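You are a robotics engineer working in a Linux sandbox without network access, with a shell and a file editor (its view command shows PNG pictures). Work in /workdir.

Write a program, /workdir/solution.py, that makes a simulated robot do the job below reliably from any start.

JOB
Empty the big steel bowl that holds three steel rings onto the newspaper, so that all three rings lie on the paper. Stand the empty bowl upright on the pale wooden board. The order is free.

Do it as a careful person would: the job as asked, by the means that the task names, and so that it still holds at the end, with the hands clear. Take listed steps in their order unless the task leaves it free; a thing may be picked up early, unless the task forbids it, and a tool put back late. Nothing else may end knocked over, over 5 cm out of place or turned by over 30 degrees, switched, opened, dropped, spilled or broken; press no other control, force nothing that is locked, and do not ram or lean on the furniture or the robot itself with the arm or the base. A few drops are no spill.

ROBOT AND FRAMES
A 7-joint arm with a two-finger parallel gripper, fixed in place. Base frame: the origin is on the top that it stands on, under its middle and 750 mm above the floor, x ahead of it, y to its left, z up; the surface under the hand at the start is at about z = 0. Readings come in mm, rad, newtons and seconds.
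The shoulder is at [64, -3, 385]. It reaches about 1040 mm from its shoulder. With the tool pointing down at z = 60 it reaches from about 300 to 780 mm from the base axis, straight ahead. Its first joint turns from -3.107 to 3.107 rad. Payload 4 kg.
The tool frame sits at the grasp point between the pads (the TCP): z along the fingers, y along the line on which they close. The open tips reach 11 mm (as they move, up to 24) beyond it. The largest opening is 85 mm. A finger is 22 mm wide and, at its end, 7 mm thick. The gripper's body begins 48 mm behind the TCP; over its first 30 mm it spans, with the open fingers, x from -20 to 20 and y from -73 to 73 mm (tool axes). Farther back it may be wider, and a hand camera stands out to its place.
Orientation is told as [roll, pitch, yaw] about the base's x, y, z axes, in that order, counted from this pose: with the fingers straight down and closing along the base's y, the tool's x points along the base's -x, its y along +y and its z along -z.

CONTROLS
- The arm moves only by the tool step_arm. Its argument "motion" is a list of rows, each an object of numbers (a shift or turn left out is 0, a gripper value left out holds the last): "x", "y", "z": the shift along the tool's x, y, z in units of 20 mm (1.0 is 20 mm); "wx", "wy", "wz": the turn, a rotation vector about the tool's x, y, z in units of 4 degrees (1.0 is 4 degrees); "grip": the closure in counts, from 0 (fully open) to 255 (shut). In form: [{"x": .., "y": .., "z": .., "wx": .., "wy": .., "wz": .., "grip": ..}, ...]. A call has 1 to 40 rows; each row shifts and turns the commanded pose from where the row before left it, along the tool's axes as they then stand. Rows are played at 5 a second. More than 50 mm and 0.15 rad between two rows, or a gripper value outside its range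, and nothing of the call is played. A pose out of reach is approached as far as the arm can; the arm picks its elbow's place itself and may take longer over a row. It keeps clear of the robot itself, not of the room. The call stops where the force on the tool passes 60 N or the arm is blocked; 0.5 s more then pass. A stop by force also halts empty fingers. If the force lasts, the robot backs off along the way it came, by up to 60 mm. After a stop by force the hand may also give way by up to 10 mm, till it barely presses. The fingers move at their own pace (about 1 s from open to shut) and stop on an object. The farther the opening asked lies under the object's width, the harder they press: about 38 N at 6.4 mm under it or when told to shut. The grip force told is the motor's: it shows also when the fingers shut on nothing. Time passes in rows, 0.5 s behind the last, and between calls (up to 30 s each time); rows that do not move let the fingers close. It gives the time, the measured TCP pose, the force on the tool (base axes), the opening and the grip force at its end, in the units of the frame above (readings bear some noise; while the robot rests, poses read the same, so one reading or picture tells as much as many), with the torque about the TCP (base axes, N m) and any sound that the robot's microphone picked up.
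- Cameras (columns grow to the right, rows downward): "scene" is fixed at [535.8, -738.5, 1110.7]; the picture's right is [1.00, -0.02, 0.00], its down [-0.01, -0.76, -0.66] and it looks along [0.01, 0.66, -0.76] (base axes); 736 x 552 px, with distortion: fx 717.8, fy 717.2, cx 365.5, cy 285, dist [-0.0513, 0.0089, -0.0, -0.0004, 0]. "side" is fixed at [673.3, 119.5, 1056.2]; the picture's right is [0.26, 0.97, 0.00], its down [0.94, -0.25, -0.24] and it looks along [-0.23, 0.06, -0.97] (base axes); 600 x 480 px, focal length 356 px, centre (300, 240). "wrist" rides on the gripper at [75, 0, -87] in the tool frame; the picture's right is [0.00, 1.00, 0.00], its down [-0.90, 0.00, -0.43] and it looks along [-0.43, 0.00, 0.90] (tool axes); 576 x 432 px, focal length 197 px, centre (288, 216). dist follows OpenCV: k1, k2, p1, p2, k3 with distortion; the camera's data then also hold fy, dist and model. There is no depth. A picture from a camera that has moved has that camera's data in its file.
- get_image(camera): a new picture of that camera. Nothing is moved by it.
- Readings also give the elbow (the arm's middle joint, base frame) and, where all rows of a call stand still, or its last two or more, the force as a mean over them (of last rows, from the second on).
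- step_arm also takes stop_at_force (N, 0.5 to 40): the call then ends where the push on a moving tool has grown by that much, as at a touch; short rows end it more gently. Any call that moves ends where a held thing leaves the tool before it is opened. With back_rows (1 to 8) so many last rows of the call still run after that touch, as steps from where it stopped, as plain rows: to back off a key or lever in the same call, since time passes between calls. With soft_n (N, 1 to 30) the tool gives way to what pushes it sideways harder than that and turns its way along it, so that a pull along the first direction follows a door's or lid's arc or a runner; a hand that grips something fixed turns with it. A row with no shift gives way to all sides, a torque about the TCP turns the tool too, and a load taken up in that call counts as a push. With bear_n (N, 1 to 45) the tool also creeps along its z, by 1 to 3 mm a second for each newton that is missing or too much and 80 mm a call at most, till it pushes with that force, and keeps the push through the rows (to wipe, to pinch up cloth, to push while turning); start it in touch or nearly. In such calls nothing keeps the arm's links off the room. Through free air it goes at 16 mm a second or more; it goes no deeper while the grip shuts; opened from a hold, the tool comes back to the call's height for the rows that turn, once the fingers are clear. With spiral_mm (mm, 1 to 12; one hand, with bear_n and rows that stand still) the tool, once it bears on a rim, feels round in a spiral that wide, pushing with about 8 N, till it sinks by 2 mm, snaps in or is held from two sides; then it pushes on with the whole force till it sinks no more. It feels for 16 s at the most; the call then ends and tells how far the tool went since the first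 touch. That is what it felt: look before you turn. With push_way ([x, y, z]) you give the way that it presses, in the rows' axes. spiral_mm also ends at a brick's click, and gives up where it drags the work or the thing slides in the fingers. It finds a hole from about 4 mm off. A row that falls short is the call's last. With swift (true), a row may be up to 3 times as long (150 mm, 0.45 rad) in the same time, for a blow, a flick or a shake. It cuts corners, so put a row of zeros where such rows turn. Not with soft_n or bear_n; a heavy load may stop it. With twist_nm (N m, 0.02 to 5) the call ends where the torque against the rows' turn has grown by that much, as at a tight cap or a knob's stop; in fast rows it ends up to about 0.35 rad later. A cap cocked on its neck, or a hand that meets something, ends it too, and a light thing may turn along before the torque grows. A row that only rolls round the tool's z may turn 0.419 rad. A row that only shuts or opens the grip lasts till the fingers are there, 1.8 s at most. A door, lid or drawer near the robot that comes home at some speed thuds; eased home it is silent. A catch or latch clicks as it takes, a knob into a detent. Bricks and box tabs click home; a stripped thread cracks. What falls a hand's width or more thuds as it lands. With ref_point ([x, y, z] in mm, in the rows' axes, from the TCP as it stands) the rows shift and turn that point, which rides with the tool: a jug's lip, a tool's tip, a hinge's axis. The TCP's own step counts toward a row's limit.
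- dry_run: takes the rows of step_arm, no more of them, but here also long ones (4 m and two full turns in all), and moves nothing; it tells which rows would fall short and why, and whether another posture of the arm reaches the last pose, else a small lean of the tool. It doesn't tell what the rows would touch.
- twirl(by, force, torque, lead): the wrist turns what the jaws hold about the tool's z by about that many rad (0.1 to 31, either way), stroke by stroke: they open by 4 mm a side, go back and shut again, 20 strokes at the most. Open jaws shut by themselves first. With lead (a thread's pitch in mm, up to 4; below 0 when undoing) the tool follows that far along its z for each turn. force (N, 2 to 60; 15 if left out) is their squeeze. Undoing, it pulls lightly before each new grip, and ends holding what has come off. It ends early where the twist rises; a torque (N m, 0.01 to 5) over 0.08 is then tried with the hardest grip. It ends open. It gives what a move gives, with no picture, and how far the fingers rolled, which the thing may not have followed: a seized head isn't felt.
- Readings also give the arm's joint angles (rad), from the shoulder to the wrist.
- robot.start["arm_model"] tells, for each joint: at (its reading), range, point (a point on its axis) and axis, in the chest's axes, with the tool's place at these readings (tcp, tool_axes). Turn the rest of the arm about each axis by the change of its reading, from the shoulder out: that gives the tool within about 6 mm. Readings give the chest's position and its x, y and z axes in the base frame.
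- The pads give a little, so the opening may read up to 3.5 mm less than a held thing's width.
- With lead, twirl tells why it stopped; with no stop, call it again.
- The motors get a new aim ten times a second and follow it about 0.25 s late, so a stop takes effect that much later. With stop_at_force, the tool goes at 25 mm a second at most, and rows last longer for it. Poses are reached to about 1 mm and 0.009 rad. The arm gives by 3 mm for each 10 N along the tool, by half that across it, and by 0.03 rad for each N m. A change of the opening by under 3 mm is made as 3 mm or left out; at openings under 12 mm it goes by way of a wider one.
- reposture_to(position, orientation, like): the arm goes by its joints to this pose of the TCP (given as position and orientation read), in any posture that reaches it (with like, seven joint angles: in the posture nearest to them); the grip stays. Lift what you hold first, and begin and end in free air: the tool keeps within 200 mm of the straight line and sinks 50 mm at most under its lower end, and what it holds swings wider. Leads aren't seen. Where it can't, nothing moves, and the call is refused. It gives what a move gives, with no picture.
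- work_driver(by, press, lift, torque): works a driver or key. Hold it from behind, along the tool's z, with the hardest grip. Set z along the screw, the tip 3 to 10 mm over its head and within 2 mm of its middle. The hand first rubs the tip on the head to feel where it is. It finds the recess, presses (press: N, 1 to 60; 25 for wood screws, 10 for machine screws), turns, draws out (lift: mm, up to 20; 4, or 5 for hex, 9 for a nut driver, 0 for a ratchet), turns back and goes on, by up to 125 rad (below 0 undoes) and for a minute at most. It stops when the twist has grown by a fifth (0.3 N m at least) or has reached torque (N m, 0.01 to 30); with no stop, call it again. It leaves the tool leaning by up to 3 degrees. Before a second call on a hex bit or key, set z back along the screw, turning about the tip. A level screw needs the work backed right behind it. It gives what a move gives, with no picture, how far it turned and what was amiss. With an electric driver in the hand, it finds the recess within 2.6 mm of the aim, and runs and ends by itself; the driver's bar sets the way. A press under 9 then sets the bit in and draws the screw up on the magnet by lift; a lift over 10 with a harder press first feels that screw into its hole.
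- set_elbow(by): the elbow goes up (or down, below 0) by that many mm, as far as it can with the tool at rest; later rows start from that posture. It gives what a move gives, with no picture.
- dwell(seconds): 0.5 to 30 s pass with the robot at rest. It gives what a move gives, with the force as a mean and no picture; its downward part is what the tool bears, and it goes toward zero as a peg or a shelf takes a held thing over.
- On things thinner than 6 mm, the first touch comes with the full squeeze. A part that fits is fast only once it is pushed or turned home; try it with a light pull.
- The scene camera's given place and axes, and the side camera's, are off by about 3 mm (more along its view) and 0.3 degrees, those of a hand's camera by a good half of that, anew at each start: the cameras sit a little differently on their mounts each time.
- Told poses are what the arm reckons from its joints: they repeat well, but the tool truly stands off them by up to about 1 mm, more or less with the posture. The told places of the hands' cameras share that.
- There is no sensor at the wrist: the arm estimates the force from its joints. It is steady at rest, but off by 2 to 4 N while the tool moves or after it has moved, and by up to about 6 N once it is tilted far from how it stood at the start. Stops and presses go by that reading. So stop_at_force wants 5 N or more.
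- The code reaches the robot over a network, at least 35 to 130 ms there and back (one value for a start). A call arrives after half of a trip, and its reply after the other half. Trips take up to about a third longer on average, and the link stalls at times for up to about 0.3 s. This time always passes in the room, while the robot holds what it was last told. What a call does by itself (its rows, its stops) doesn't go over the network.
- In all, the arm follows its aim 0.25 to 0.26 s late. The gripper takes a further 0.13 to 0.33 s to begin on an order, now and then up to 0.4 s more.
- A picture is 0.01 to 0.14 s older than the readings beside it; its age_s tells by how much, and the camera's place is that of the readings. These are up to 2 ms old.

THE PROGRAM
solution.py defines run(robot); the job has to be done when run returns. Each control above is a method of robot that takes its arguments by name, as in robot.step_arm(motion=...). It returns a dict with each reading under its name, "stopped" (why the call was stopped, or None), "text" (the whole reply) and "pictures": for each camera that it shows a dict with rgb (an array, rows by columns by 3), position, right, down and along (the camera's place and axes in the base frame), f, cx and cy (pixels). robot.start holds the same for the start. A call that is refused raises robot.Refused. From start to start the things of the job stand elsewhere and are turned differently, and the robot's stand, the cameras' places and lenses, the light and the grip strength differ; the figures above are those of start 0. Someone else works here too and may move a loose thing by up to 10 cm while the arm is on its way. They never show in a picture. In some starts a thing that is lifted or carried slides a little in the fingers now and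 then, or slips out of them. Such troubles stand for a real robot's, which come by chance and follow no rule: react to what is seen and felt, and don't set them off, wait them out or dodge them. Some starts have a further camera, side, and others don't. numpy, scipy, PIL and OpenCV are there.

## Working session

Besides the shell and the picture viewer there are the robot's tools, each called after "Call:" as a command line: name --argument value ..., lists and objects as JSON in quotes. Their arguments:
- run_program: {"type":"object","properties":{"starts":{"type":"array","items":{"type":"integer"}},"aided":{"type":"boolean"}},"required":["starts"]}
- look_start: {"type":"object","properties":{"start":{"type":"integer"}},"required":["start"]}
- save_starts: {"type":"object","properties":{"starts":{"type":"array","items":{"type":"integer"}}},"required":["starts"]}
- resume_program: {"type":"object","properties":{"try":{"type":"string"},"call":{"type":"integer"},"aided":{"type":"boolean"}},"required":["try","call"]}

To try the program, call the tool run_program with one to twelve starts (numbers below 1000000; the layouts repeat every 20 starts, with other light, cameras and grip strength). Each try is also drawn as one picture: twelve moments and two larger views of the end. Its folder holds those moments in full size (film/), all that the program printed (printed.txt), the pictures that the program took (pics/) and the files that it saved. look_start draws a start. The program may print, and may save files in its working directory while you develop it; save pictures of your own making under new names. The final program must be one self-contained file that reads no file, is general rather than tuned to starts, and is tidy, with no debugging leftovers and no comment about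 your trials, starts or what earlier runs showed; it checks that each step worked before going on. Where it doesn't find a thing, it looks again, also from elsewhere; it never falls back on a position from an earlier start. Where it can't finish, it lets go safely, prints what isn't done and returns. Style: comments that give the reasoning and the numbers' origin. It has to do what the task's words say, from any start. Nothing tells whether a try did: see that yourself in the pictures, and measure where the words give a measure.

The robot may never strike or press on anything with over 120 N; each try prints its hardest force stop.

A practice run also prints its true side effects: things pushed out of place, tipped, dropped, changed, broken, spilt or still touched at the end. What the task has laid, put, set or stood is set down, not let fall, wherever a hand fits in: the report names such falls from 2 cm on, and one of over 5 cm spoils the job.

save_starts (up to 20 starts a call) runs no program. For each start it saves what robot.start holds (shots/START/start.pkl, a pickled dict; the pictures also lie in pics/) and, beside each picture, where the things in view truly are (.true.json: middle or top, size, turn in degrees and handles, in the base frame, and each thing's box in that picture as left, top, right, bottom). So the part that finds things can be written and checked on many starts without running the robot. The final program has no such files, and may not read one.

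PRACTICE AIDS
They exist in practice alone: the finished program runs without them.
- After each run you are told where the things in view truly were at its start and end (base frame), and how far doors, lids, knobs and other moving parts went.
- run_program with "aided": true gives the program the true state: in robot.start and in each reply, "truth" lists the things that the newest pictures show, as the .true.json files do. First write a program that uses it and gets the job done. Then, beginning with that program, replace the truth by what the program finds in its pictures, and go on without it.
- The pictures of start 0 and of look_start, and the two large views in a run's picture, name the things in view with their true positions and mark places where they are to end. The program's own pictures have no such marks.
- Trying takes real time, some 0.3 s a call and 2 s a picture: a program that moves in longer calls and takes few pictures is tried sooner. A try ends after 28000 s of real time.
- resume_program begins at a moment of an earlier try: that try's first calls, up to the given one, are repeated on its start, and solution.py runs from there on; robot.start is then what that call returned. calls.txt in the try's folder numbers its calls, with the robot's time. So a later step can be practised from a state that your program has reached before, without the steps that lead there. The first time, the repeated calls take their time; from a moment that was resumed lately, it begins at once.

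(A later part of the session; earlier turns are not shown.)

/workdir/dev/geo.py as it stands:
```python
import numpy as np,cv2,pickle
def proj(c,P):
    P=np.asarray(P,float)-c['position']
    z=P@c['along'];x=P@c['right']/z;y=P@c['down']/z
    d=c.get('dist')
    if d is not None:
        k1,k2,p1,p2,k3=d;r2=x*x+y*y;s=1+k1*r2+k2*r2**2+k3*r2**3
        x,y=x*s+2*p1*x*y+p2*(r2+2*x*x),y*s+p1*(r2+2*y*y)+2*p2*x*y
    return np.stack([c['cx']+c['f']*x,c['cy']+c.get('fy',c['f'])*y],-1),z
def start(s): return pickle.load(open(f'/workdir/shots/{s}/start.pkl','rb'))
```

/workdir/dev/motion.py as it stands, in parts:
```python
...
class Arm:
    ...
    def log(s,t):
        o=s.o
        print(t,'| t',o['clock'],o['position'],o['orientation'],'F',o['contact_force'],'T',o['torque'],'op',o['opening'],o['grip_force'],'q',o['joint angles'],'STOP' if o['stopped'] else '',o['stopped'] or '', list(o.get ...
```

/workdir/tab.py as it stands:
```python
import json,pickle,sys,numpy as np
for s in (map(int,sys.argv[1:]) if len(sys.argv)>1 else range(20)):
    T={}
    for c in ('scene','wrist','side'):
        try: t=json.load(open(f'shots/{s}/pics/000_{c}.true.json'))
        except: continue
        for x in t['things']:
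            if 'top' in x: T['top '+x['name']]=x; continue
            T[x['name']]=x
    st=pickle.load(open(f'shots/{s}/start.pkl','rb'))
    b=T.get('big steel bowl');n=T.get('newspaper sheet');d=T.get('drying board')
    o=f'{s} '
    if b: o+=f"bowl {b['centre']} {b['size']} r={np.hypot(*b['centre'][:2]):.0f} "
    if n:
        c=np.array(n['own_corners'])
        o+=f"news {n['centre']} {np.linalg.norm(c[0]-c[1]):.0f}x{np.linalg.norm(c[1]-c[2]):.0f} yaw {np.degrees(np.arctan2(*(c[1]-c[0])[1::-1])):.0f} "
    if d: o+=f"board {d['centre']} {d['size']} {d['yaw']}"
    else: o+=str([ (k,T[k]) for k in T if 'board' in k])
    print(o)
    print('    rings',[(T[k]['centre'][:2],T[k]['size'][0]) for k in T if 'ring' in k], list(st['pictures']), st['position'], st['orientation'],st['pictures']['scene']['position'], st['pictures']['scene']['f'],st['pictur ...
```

View /tmp/a.png

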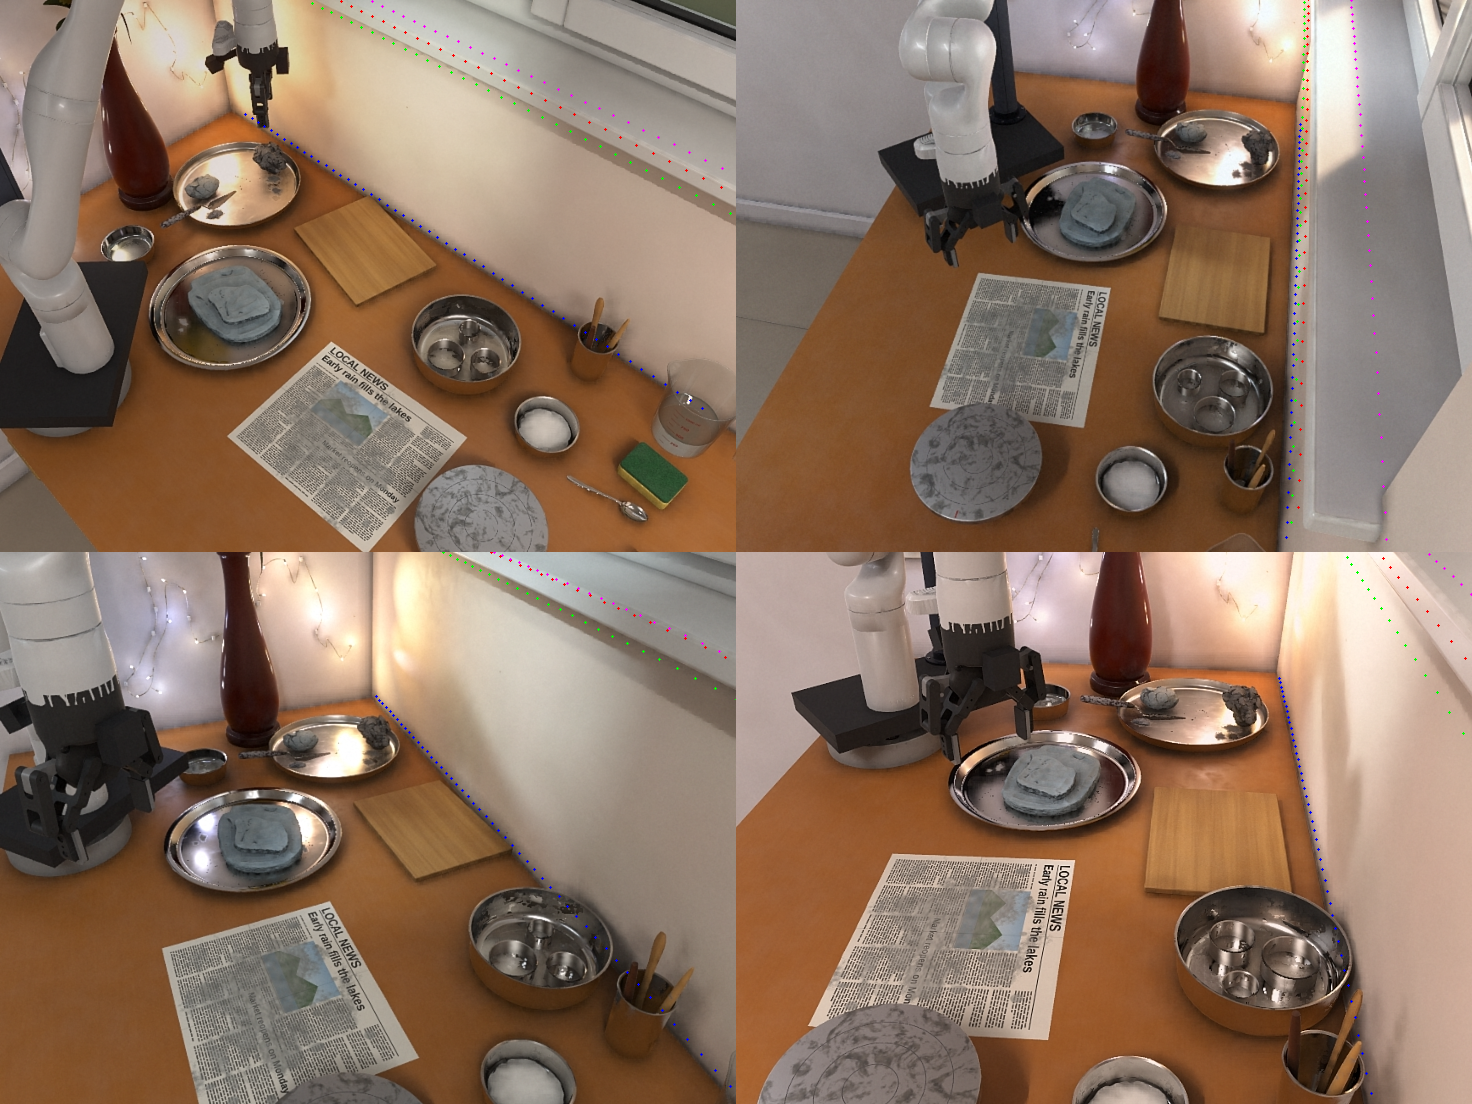

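View /tmp/b.png

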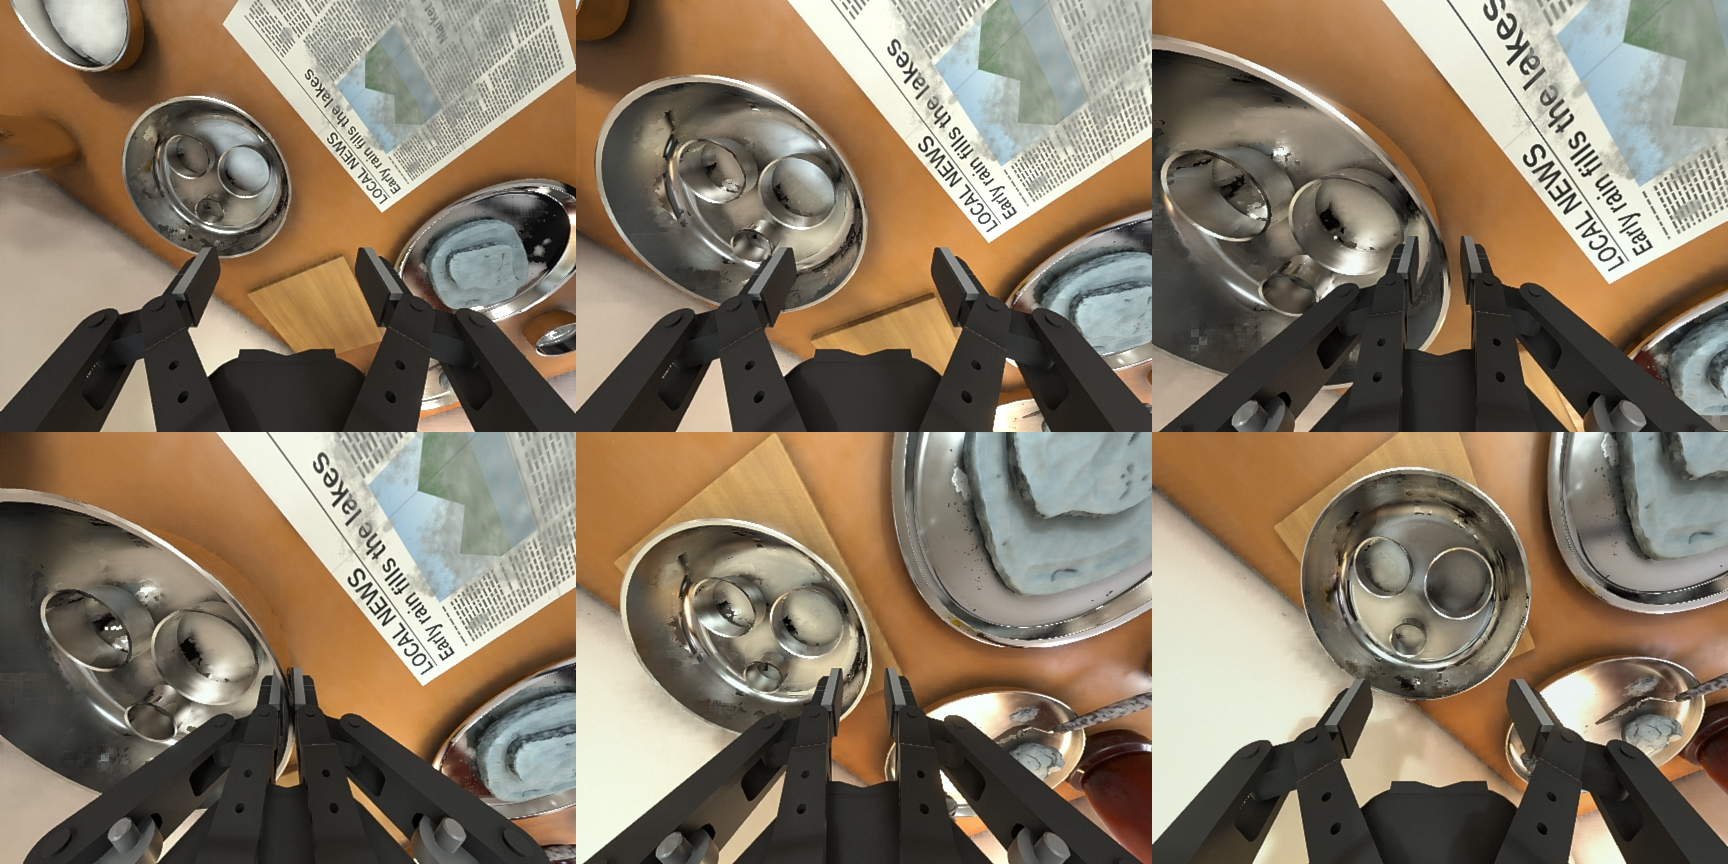

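```bash
cd /workdir; cat >> dev/geo.py <<'E'
def ortho(c,centre,half,z,mm,img=None):
    g=np.arange(-half,half+mm/2,mm)
    X,Y=np.meshgrid(centre[0]+g,centre[1]+g)
    uv,d=proj(c,np.stack([X,Y,np.full_like(X,z)],-1))
    uv[d<20]=-100
    return cv2.remap(c['rgb'] if img is None else img,uv[...,0].astype('f4'),uv[...,1].astype('f4'),cv2.INTER_CUBIC)
E
python3 - <<'E'
import sys;sys.path.insert(0,'/workdir/dev')
from geo import *
rows=[]
for dz in (60,29):
  ims=[]
  for k in (0,1,11):
    o=pickle.load(open(f'/workdir/runs/002_start0/w{k}.pkl','rb'));c=o['pictures']['wrist']
    T={t['name']:t for t in o['truth'] if 'top' not in t};b=T['big steel bowl'];z0=b['foot_top_z'][0]
    im=ortho(c,b['centre'],110,z0+dz,0.4)[:,:,::-1].copy()
    for nme,t in T.items():
        if (dz==60 and 'bowl' in nme and 'big' in nme) or (dz==29 and 'ring' in nme):
            r=t['size'][1]/2
            for a in np.arange(0,6.28,0.25):
                p=(np.array(t['centre'][:2])-b['centre'][:2]+r*np.array([np.cos(a),np.sin(a)])+110)/0.4
                cv2.circle(im,(int(p[0]),int(p[1])),1,(0,0,255),-1)
    ims.append(im)
  rows.append(np.hstack(ims))
cv2.imwrite('/tmp/a.png',np.vstack(rows))
E
```

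```text
(no output)
```

View /tmp/a.png

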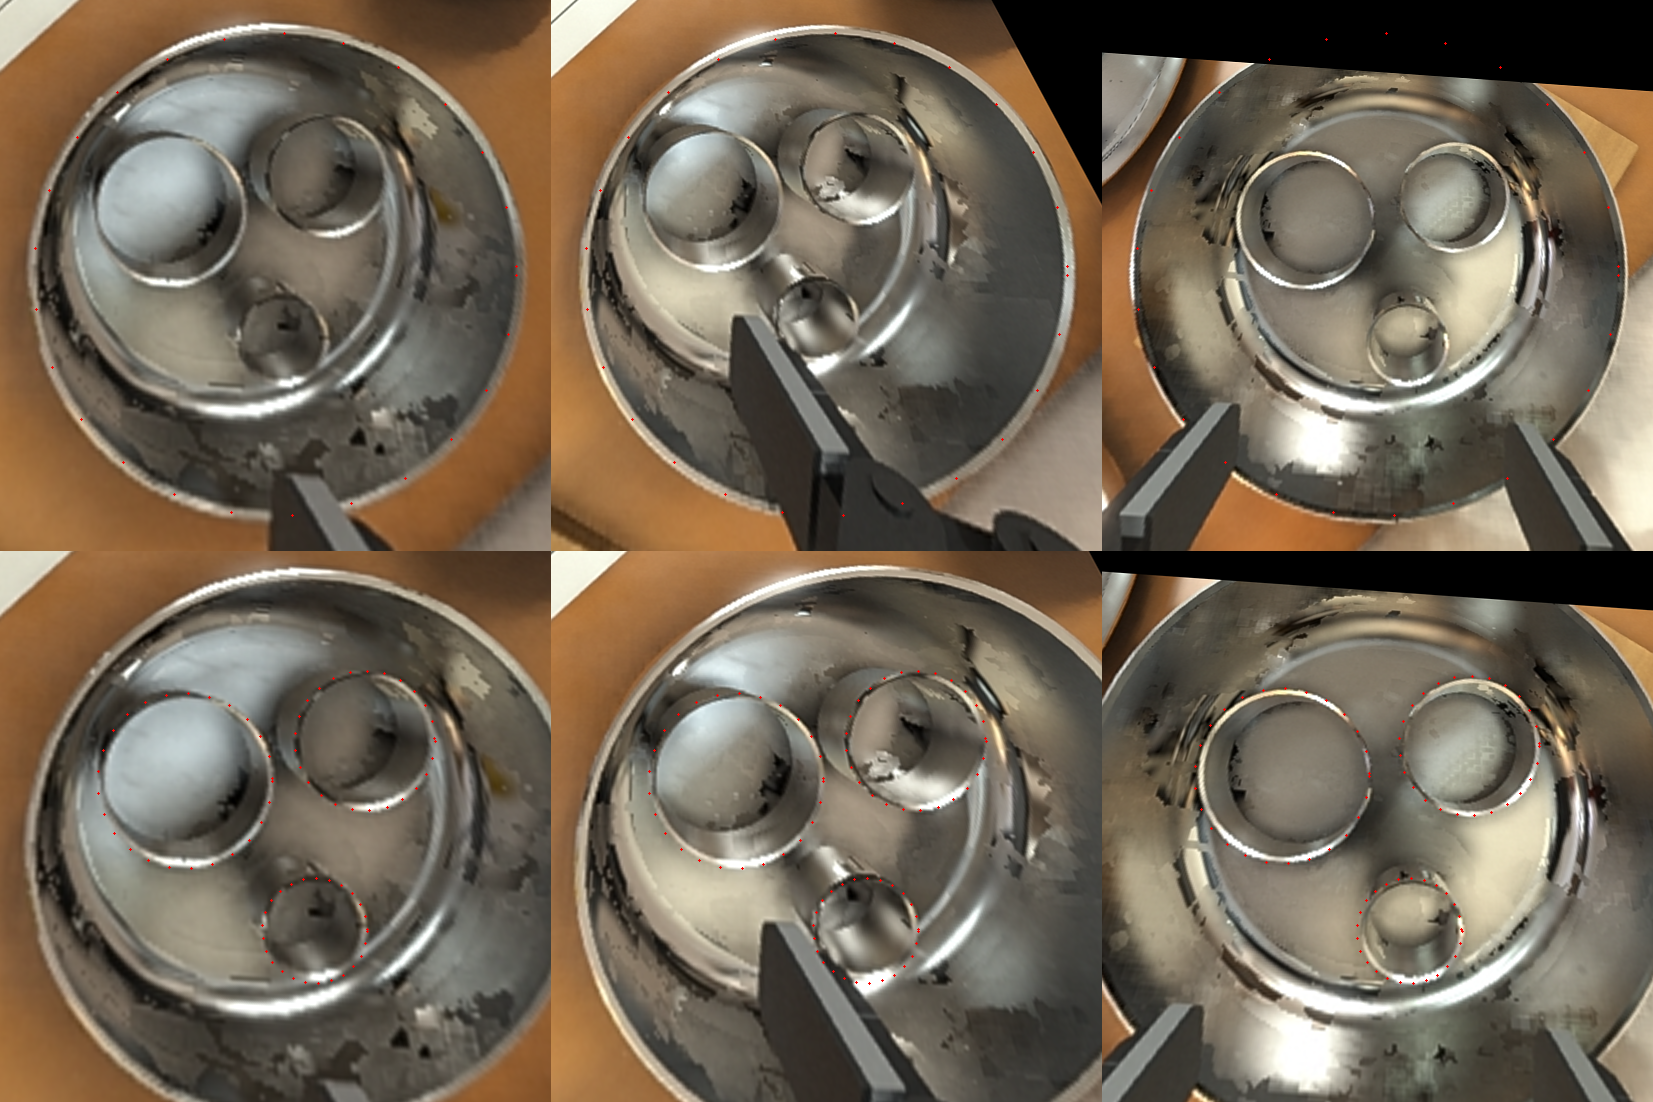

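Call:
save_starts --starts '[20,21,22,23,24,25,26,27,28,29,30,31,32,33,34,35,36,37,38,39]'

```text
shots/20: start.pkl, pics/000_scene.true.json, pics/000_wrist.true.json, pics/000_side.true.json
shots/21: start.pkl, pics/000_scene.true.json, pics/000_wrist.true.json, pics/000_side.true.json
shots/22: start.pkl, pics/000_scene.true.json, pics/000_wrist.true.json, pics/000_side.true.json
shots/23: start.pkl, pics/000_scene.true.json, pics/000_wrist.true.json, pics/000_side.true.json
shots/24: start.pkl, pics/000_scene.true.json, pics/000_wrist.true.json, pics/000_side.true.json
shots/25: start.pkl, pics/000_scene.true.json, pics/000_wrist.true.json, pics/000_side.true.json
shots/26: start.pkl, pics/000_scene.true.json, pics/000_wrist.true.json, pics/000_side.true.json
shots/27: start.pkl, pics/000_scene.true.json, pics/000_wrist.true.json, pics/000_side.true.json
shots/28: start.pkl, pics/000_scene.true.json, pics/000_wrist.true.json, pics/000_side.true.json
shots/29: start.pkl, pics/000_scene.true.json, pics/000_wrist.true.json, pics/000_side.true.json
shots/30: start.pkl, pics/000_scene.true.json, pics/000_wrist.true.json, pics/000_side.true.json
shots/31: start.pkl, pics/000_scene.true.json, pics/000_wrist.true.json, pics/000_side.true.json
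shots/32: start.pkl, pics/000_scene.true.json, pics/000_wrist.true.json, pics/000_side.true.json
shots/33: start.pkl, pics/000_scene.true.json, pics/000_wrist.true.json, pics/000_side.true.json
shots/34: start.pkl, pics/000_scene.true.json, pics/000_wrist.true.json, pics/000_side.true.json
shots/35: start.pkl, pics/000_scene.true.json, pics/000_wrist.true.json, pics/000_side.true.json
shots/36: start.pkl, pics/000_scene.true.json, pics/000_wrist.true.json, pics/000_side.true.json
shots/37: start.pkl, pics/000_scene.true.json, pics/000_wrist.true.json, pics/000_side.true.json
shots/38: start.pkl, pics/000_scene.true.json, pics/000_wrist.true.json, pics/000_side.true.json
shots/39: start.pkl, pics/000_scene.true.json, pics/000_wrist.true.json, pics/000_side.true.json
```

Call:
save_starts --starts '[40,41,42,43,44,45,46,47,48,49,50,51,52,53,54,55,56,57,58,59]'

```text
shots/40: start.pkl, pics/000_scene.true.json, pics/000_wrist.true.json, pics/000_side.true.json
shots/41: start.pkl, pics/000_scene.true.json, pics/000_wrist.true.json, pics/000_side.true.json
shots/42: start.pkl, pics/000_scene.true.json, pics/000_wrist.true.json, pics/000_side.true.json
shots/43: start.pkl, pics/000_scene.true.json, pics/000_wrist.true.json, pics/000_side.true.json
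shots/44: start.pkl, pics/000_scene.true.json, pics/000_wrist.true.json, pics/000_side.true.json
shots/45: start.pkl, pics/000_scene.true.json, pics/000_wrist.true.json, pics/000_side.true.json
shots/46: start.pkl, pics/000_scene.true.json, pics/000_wrist.true.json, pics/000_side.true.json
shots/47: start.pkl, pics/000_scene.true.json, pics/000_wrist.true.json, pics/000_side.true.json
shots/48: start.pkl, pics/000_scene.true.json, pics/000_wrist.true.json, pics/000_side.true.json
shots/49: start.pkl, pics/000_scene.true.json, pics/000_wrist.true.json, pics/000_side.true.json
shots/50: start.pkl, pics/000_scene.true.json, pics/000_wrist.true.json, pics/000_side.true.json
shots/51: start.pkl, pics/000_scene.true.json, pics/000_wrist.true.json, pics/000_side.true.json
shots/52: start.pkl, pics/000_scene.true.json, pics/000_wrist.true.json, pics/000_side.true.json
shots/53: start.pkl, pics/000_scene.true.json, pics/000_wrist.true.json, pics/000_side.true.json
shots/54: start.pkl, pics/000_scene.true.json, pics/000_wrist.true.json, pics/000_side.true.json
shots/55: start.pkl, pics/000_scene.true.json, pics/000_wrist.true.json, pics/000_side.true.json
shots/56: start.pkl, pics/000_scene.true.json, pics/000_wrist.true.json, pics/000_side.true.json
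shots/57: start.pkl, pics/000_scene.true.json, pics/000_wrist.true.json, pics/000_side.true.json
shots/58: start.pkl, pics/000_scene.true.json, pics/000_wrist.true.json, pics/000_side.true.json
shots/59: start.pkl, pics/000_scene.true.json, pics/000_wrist.true.json, pics/000_side.true.json
```

```bash
cd /workdir; cat >> dev/geo.py <<'E'
import json
def truth(s):
    T={}
    for c in ('scene','wrist','side'):
        try: t=json.load(open(f'/workdir/shots/{s}/pics/000_{c}.true.json'))
        except: continue
        for x in t['things']:
            if 'top' in x: T['board']=(np.array(x['top'][:2]),np.radians(x['yaw']))
            else: T[x['name']]=x
    n=T['newspaper sheet'];c=np.array(n['own_corners'])
    T['paper']=(np.array(n['centre'][:2]),np.arctan2(*(c[1]-c[0])[1::-1]))
    T['bowl']=np.array(T['big steel bowl']['centre'][:2])
    return T
E
python3 tab.py 20 21 22 36 40 56 | cut -c1-260; python3 - <<'E'
import sys;sys.path.insert(0,'/workdir/dev')
from geo import *
def med(c,p,z,h):
    im=ortho(c,p,h,z,4).reshape(-1,3).astype(float);im=im[im.min(1)>0]
    if len(im)<30: return None
    L=np.log(im+4);return np.median(L[:,1]),np.median(L[:,0]-L[:,1]),np.median(L[:,1]-L[:,2])
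R=[]
for s in range(60):
    st=start(s);T=truth(s)
    for cam in ('scene','side'):
        c=st['pictures'].get(cam)
        if c is None: continue
        r=[med(c,T['board'][0],12,60),med(c,T['paper'][0],0,80),med(c,(T['paper'][0]+T['board'][0])/2+[10,0],0,16)]
        if None in r: continue
        R.append(np.ravel(r))
R=np.array(R);np.set_printoptions(precision=2,suppress=True,linewidth=150)
print('board(L,rg,gb) paper table');print(np.percentile(R,[0,5,50,95,100],axis=0))
print('board-table',np.percentile(R[:,:3]-R[:,6:],[0,5,50,95,100],axis=0))
ims=[]
for s in (12,14,21,33):
    c=start(s)['pictures']['scene'];im=ortho(c,(550,50),550,0,3);L=np.log(cv2.GaussianBlur(im,(0,0),1).astype('f4')+4)
    f=lambda a,k:cv2.cvtColor(np.clip(a*k+20,0,255).astype('u1'),cv2.COLOR_GRAY2BGR)
    ims.append(np.vstack([im[:,:,::-1],f(L[...,0]-L[...,1],280),f(L[...,1]-L[...,2],230)]))
cv2.imwrite('/tmp/a.png',np.hstack(ims))
E
```

```text
20 bowl [730.0, 49.0, 30.0] [198.0, 193.0, 60.0] r=732 news [509.0, -120.0, 0.0] 320x269 yaw -42 [('top drying board', {'name': 'drying board', 'top': [548.0, 332.0, 12.0], 'size': [240.0, 180.0], 'yaw': 121.0})]
    rings [([746.0, 91.0], 42.0), ([766.0, 16.0], 56.0), ([694.0, 32.0], 70.0)] ['scene', 'wrist', 'side'] [515.0, -173.5, 310.8] [0.0, 0.0, 0.002] [ 759.2 -428.9  858. ] 670.6 196.6
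21 bowl [721.0, 55.0, 30.0] [198.0, 193.0, 60.0] r=723 news [509.0, -120.0, 0.0] 320x269 yaw -42 [('top drying board', {'name': 'drying board', 'top': [576.0, 280.0, 12.0], 'size': [240.0, 180.0], 'yaw': -45.0})]
    rings [([765.0, 51.0], 42.0), ([697.0, 12.0], 56.0), ([694.0, 85.0], 70.0)] ['scene', 'wrist', 'side'] [416.8, -330.6, 256.8] [0.0, 0.0, 0.0] [1116.8 -149.8  743.6] 596.3 196.6
22 bowl [759.0, 116.0, 30.0] [198.0, 193.0, 60.0] r=768 news [474.0, -85.0, 0.0] 319x270 yaw -42 board [541.0, 315.0, 6.0] [260.0, 200.0, 12.0] -45.0
    rings [([716.0, 105.0], 42.0), ([767.0, 165.0], 56.0), ([794.0, 96.0], 70.0)] ['scene', 'wrist', 'side'] [371.1, 398.3, 298.5] [0.0, -0.003, 0.003] [1059.2 -118.1  840.4] 607.8 196.6
36 bowl [464.0, 618.0, 30.0] [198.0, 193.0, 60.0] r=773 news [445.0, 275.0, 0.0] 320x269 yaw 3 board [210.0, 605.0, 6.0] [260.0, 200.0, 12.0] 0.0
    rings [([498.0, 588.0], 42.0), ([420.0, 597.0], 56.0), ([461.0, 658.0], 70.0)] ['scene', 'wrist', 'side'] [320.2, 453.2, 280.4] [0.0, 0.0, 0.0] [965.6 268.9 751. ] 655.0 196.6
40 bowl [730.0, 49.0, 30.0] [198.0, 193.0, 60.0] r=732 news [509.0, -120.0, 0.0] 320x269 yaw -42 board [548.0, 332.0, 6.0] [260.0, 200.0, 12.0] 121.0
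    rings [([746.0, 91.0], 42.0), ([766.0, 16.0], 56.0), ([694.0, 32.0], 70.0)] ['scene', 'wrist', 'side'] [473.5, 266.2, 353.2] [0.0, 0.0, 0.0] [ 683.8 -479.   842.9] 660.3 196.6
56 bowl [464.0, 618.0, 30.0] [198.0, 193.0, 60.0] r=773 news [445.0, 275.0, 0.0] 320x269 yaw 3 board [210.0, 605.0, 6.0] [260.0, 200.0, 12.0] 0.0
    rings [([498.0, 588.0], 42.0), ([420.0, 597.0], 56.0), ([461.0, 658.0], 70.0)] ['scene', 'wrist', 'side'] [287.9, 357.3, 256.2] [0.0, 0.0, 0.0] [1079.5  365.5  605. ] 663.0 196.6
board(L,rg,gb) paper table
[[ 4.36  0.15  0.41  4.5  -0.11 -0.09  3.91  0.28  0.28]
 [ 4.49  0.25  0.44  4.61 -0.05 -0.05  4.28  0.35  0.46]
 [ 4.71  0.32  0.51  4.87  0.02  0.06  4.58  0.42  0.58]
 [ 5.01  0.38  0.58  5.11  0.08  0.12  4.82  0.49  0.68]
 [ 5.24  0.46  0.67  5.33  0.16  0.22  5.04  0.55  0.82]]
board-table [[-0.19 -0.15 -0.15]
 [ 0.03 -0.14 -0.12]
 [ 0.17 -0.11 -0.06]
 [ 0.25 -0.07  0.02]
 [ 0.91  0.02  0.19]]
```

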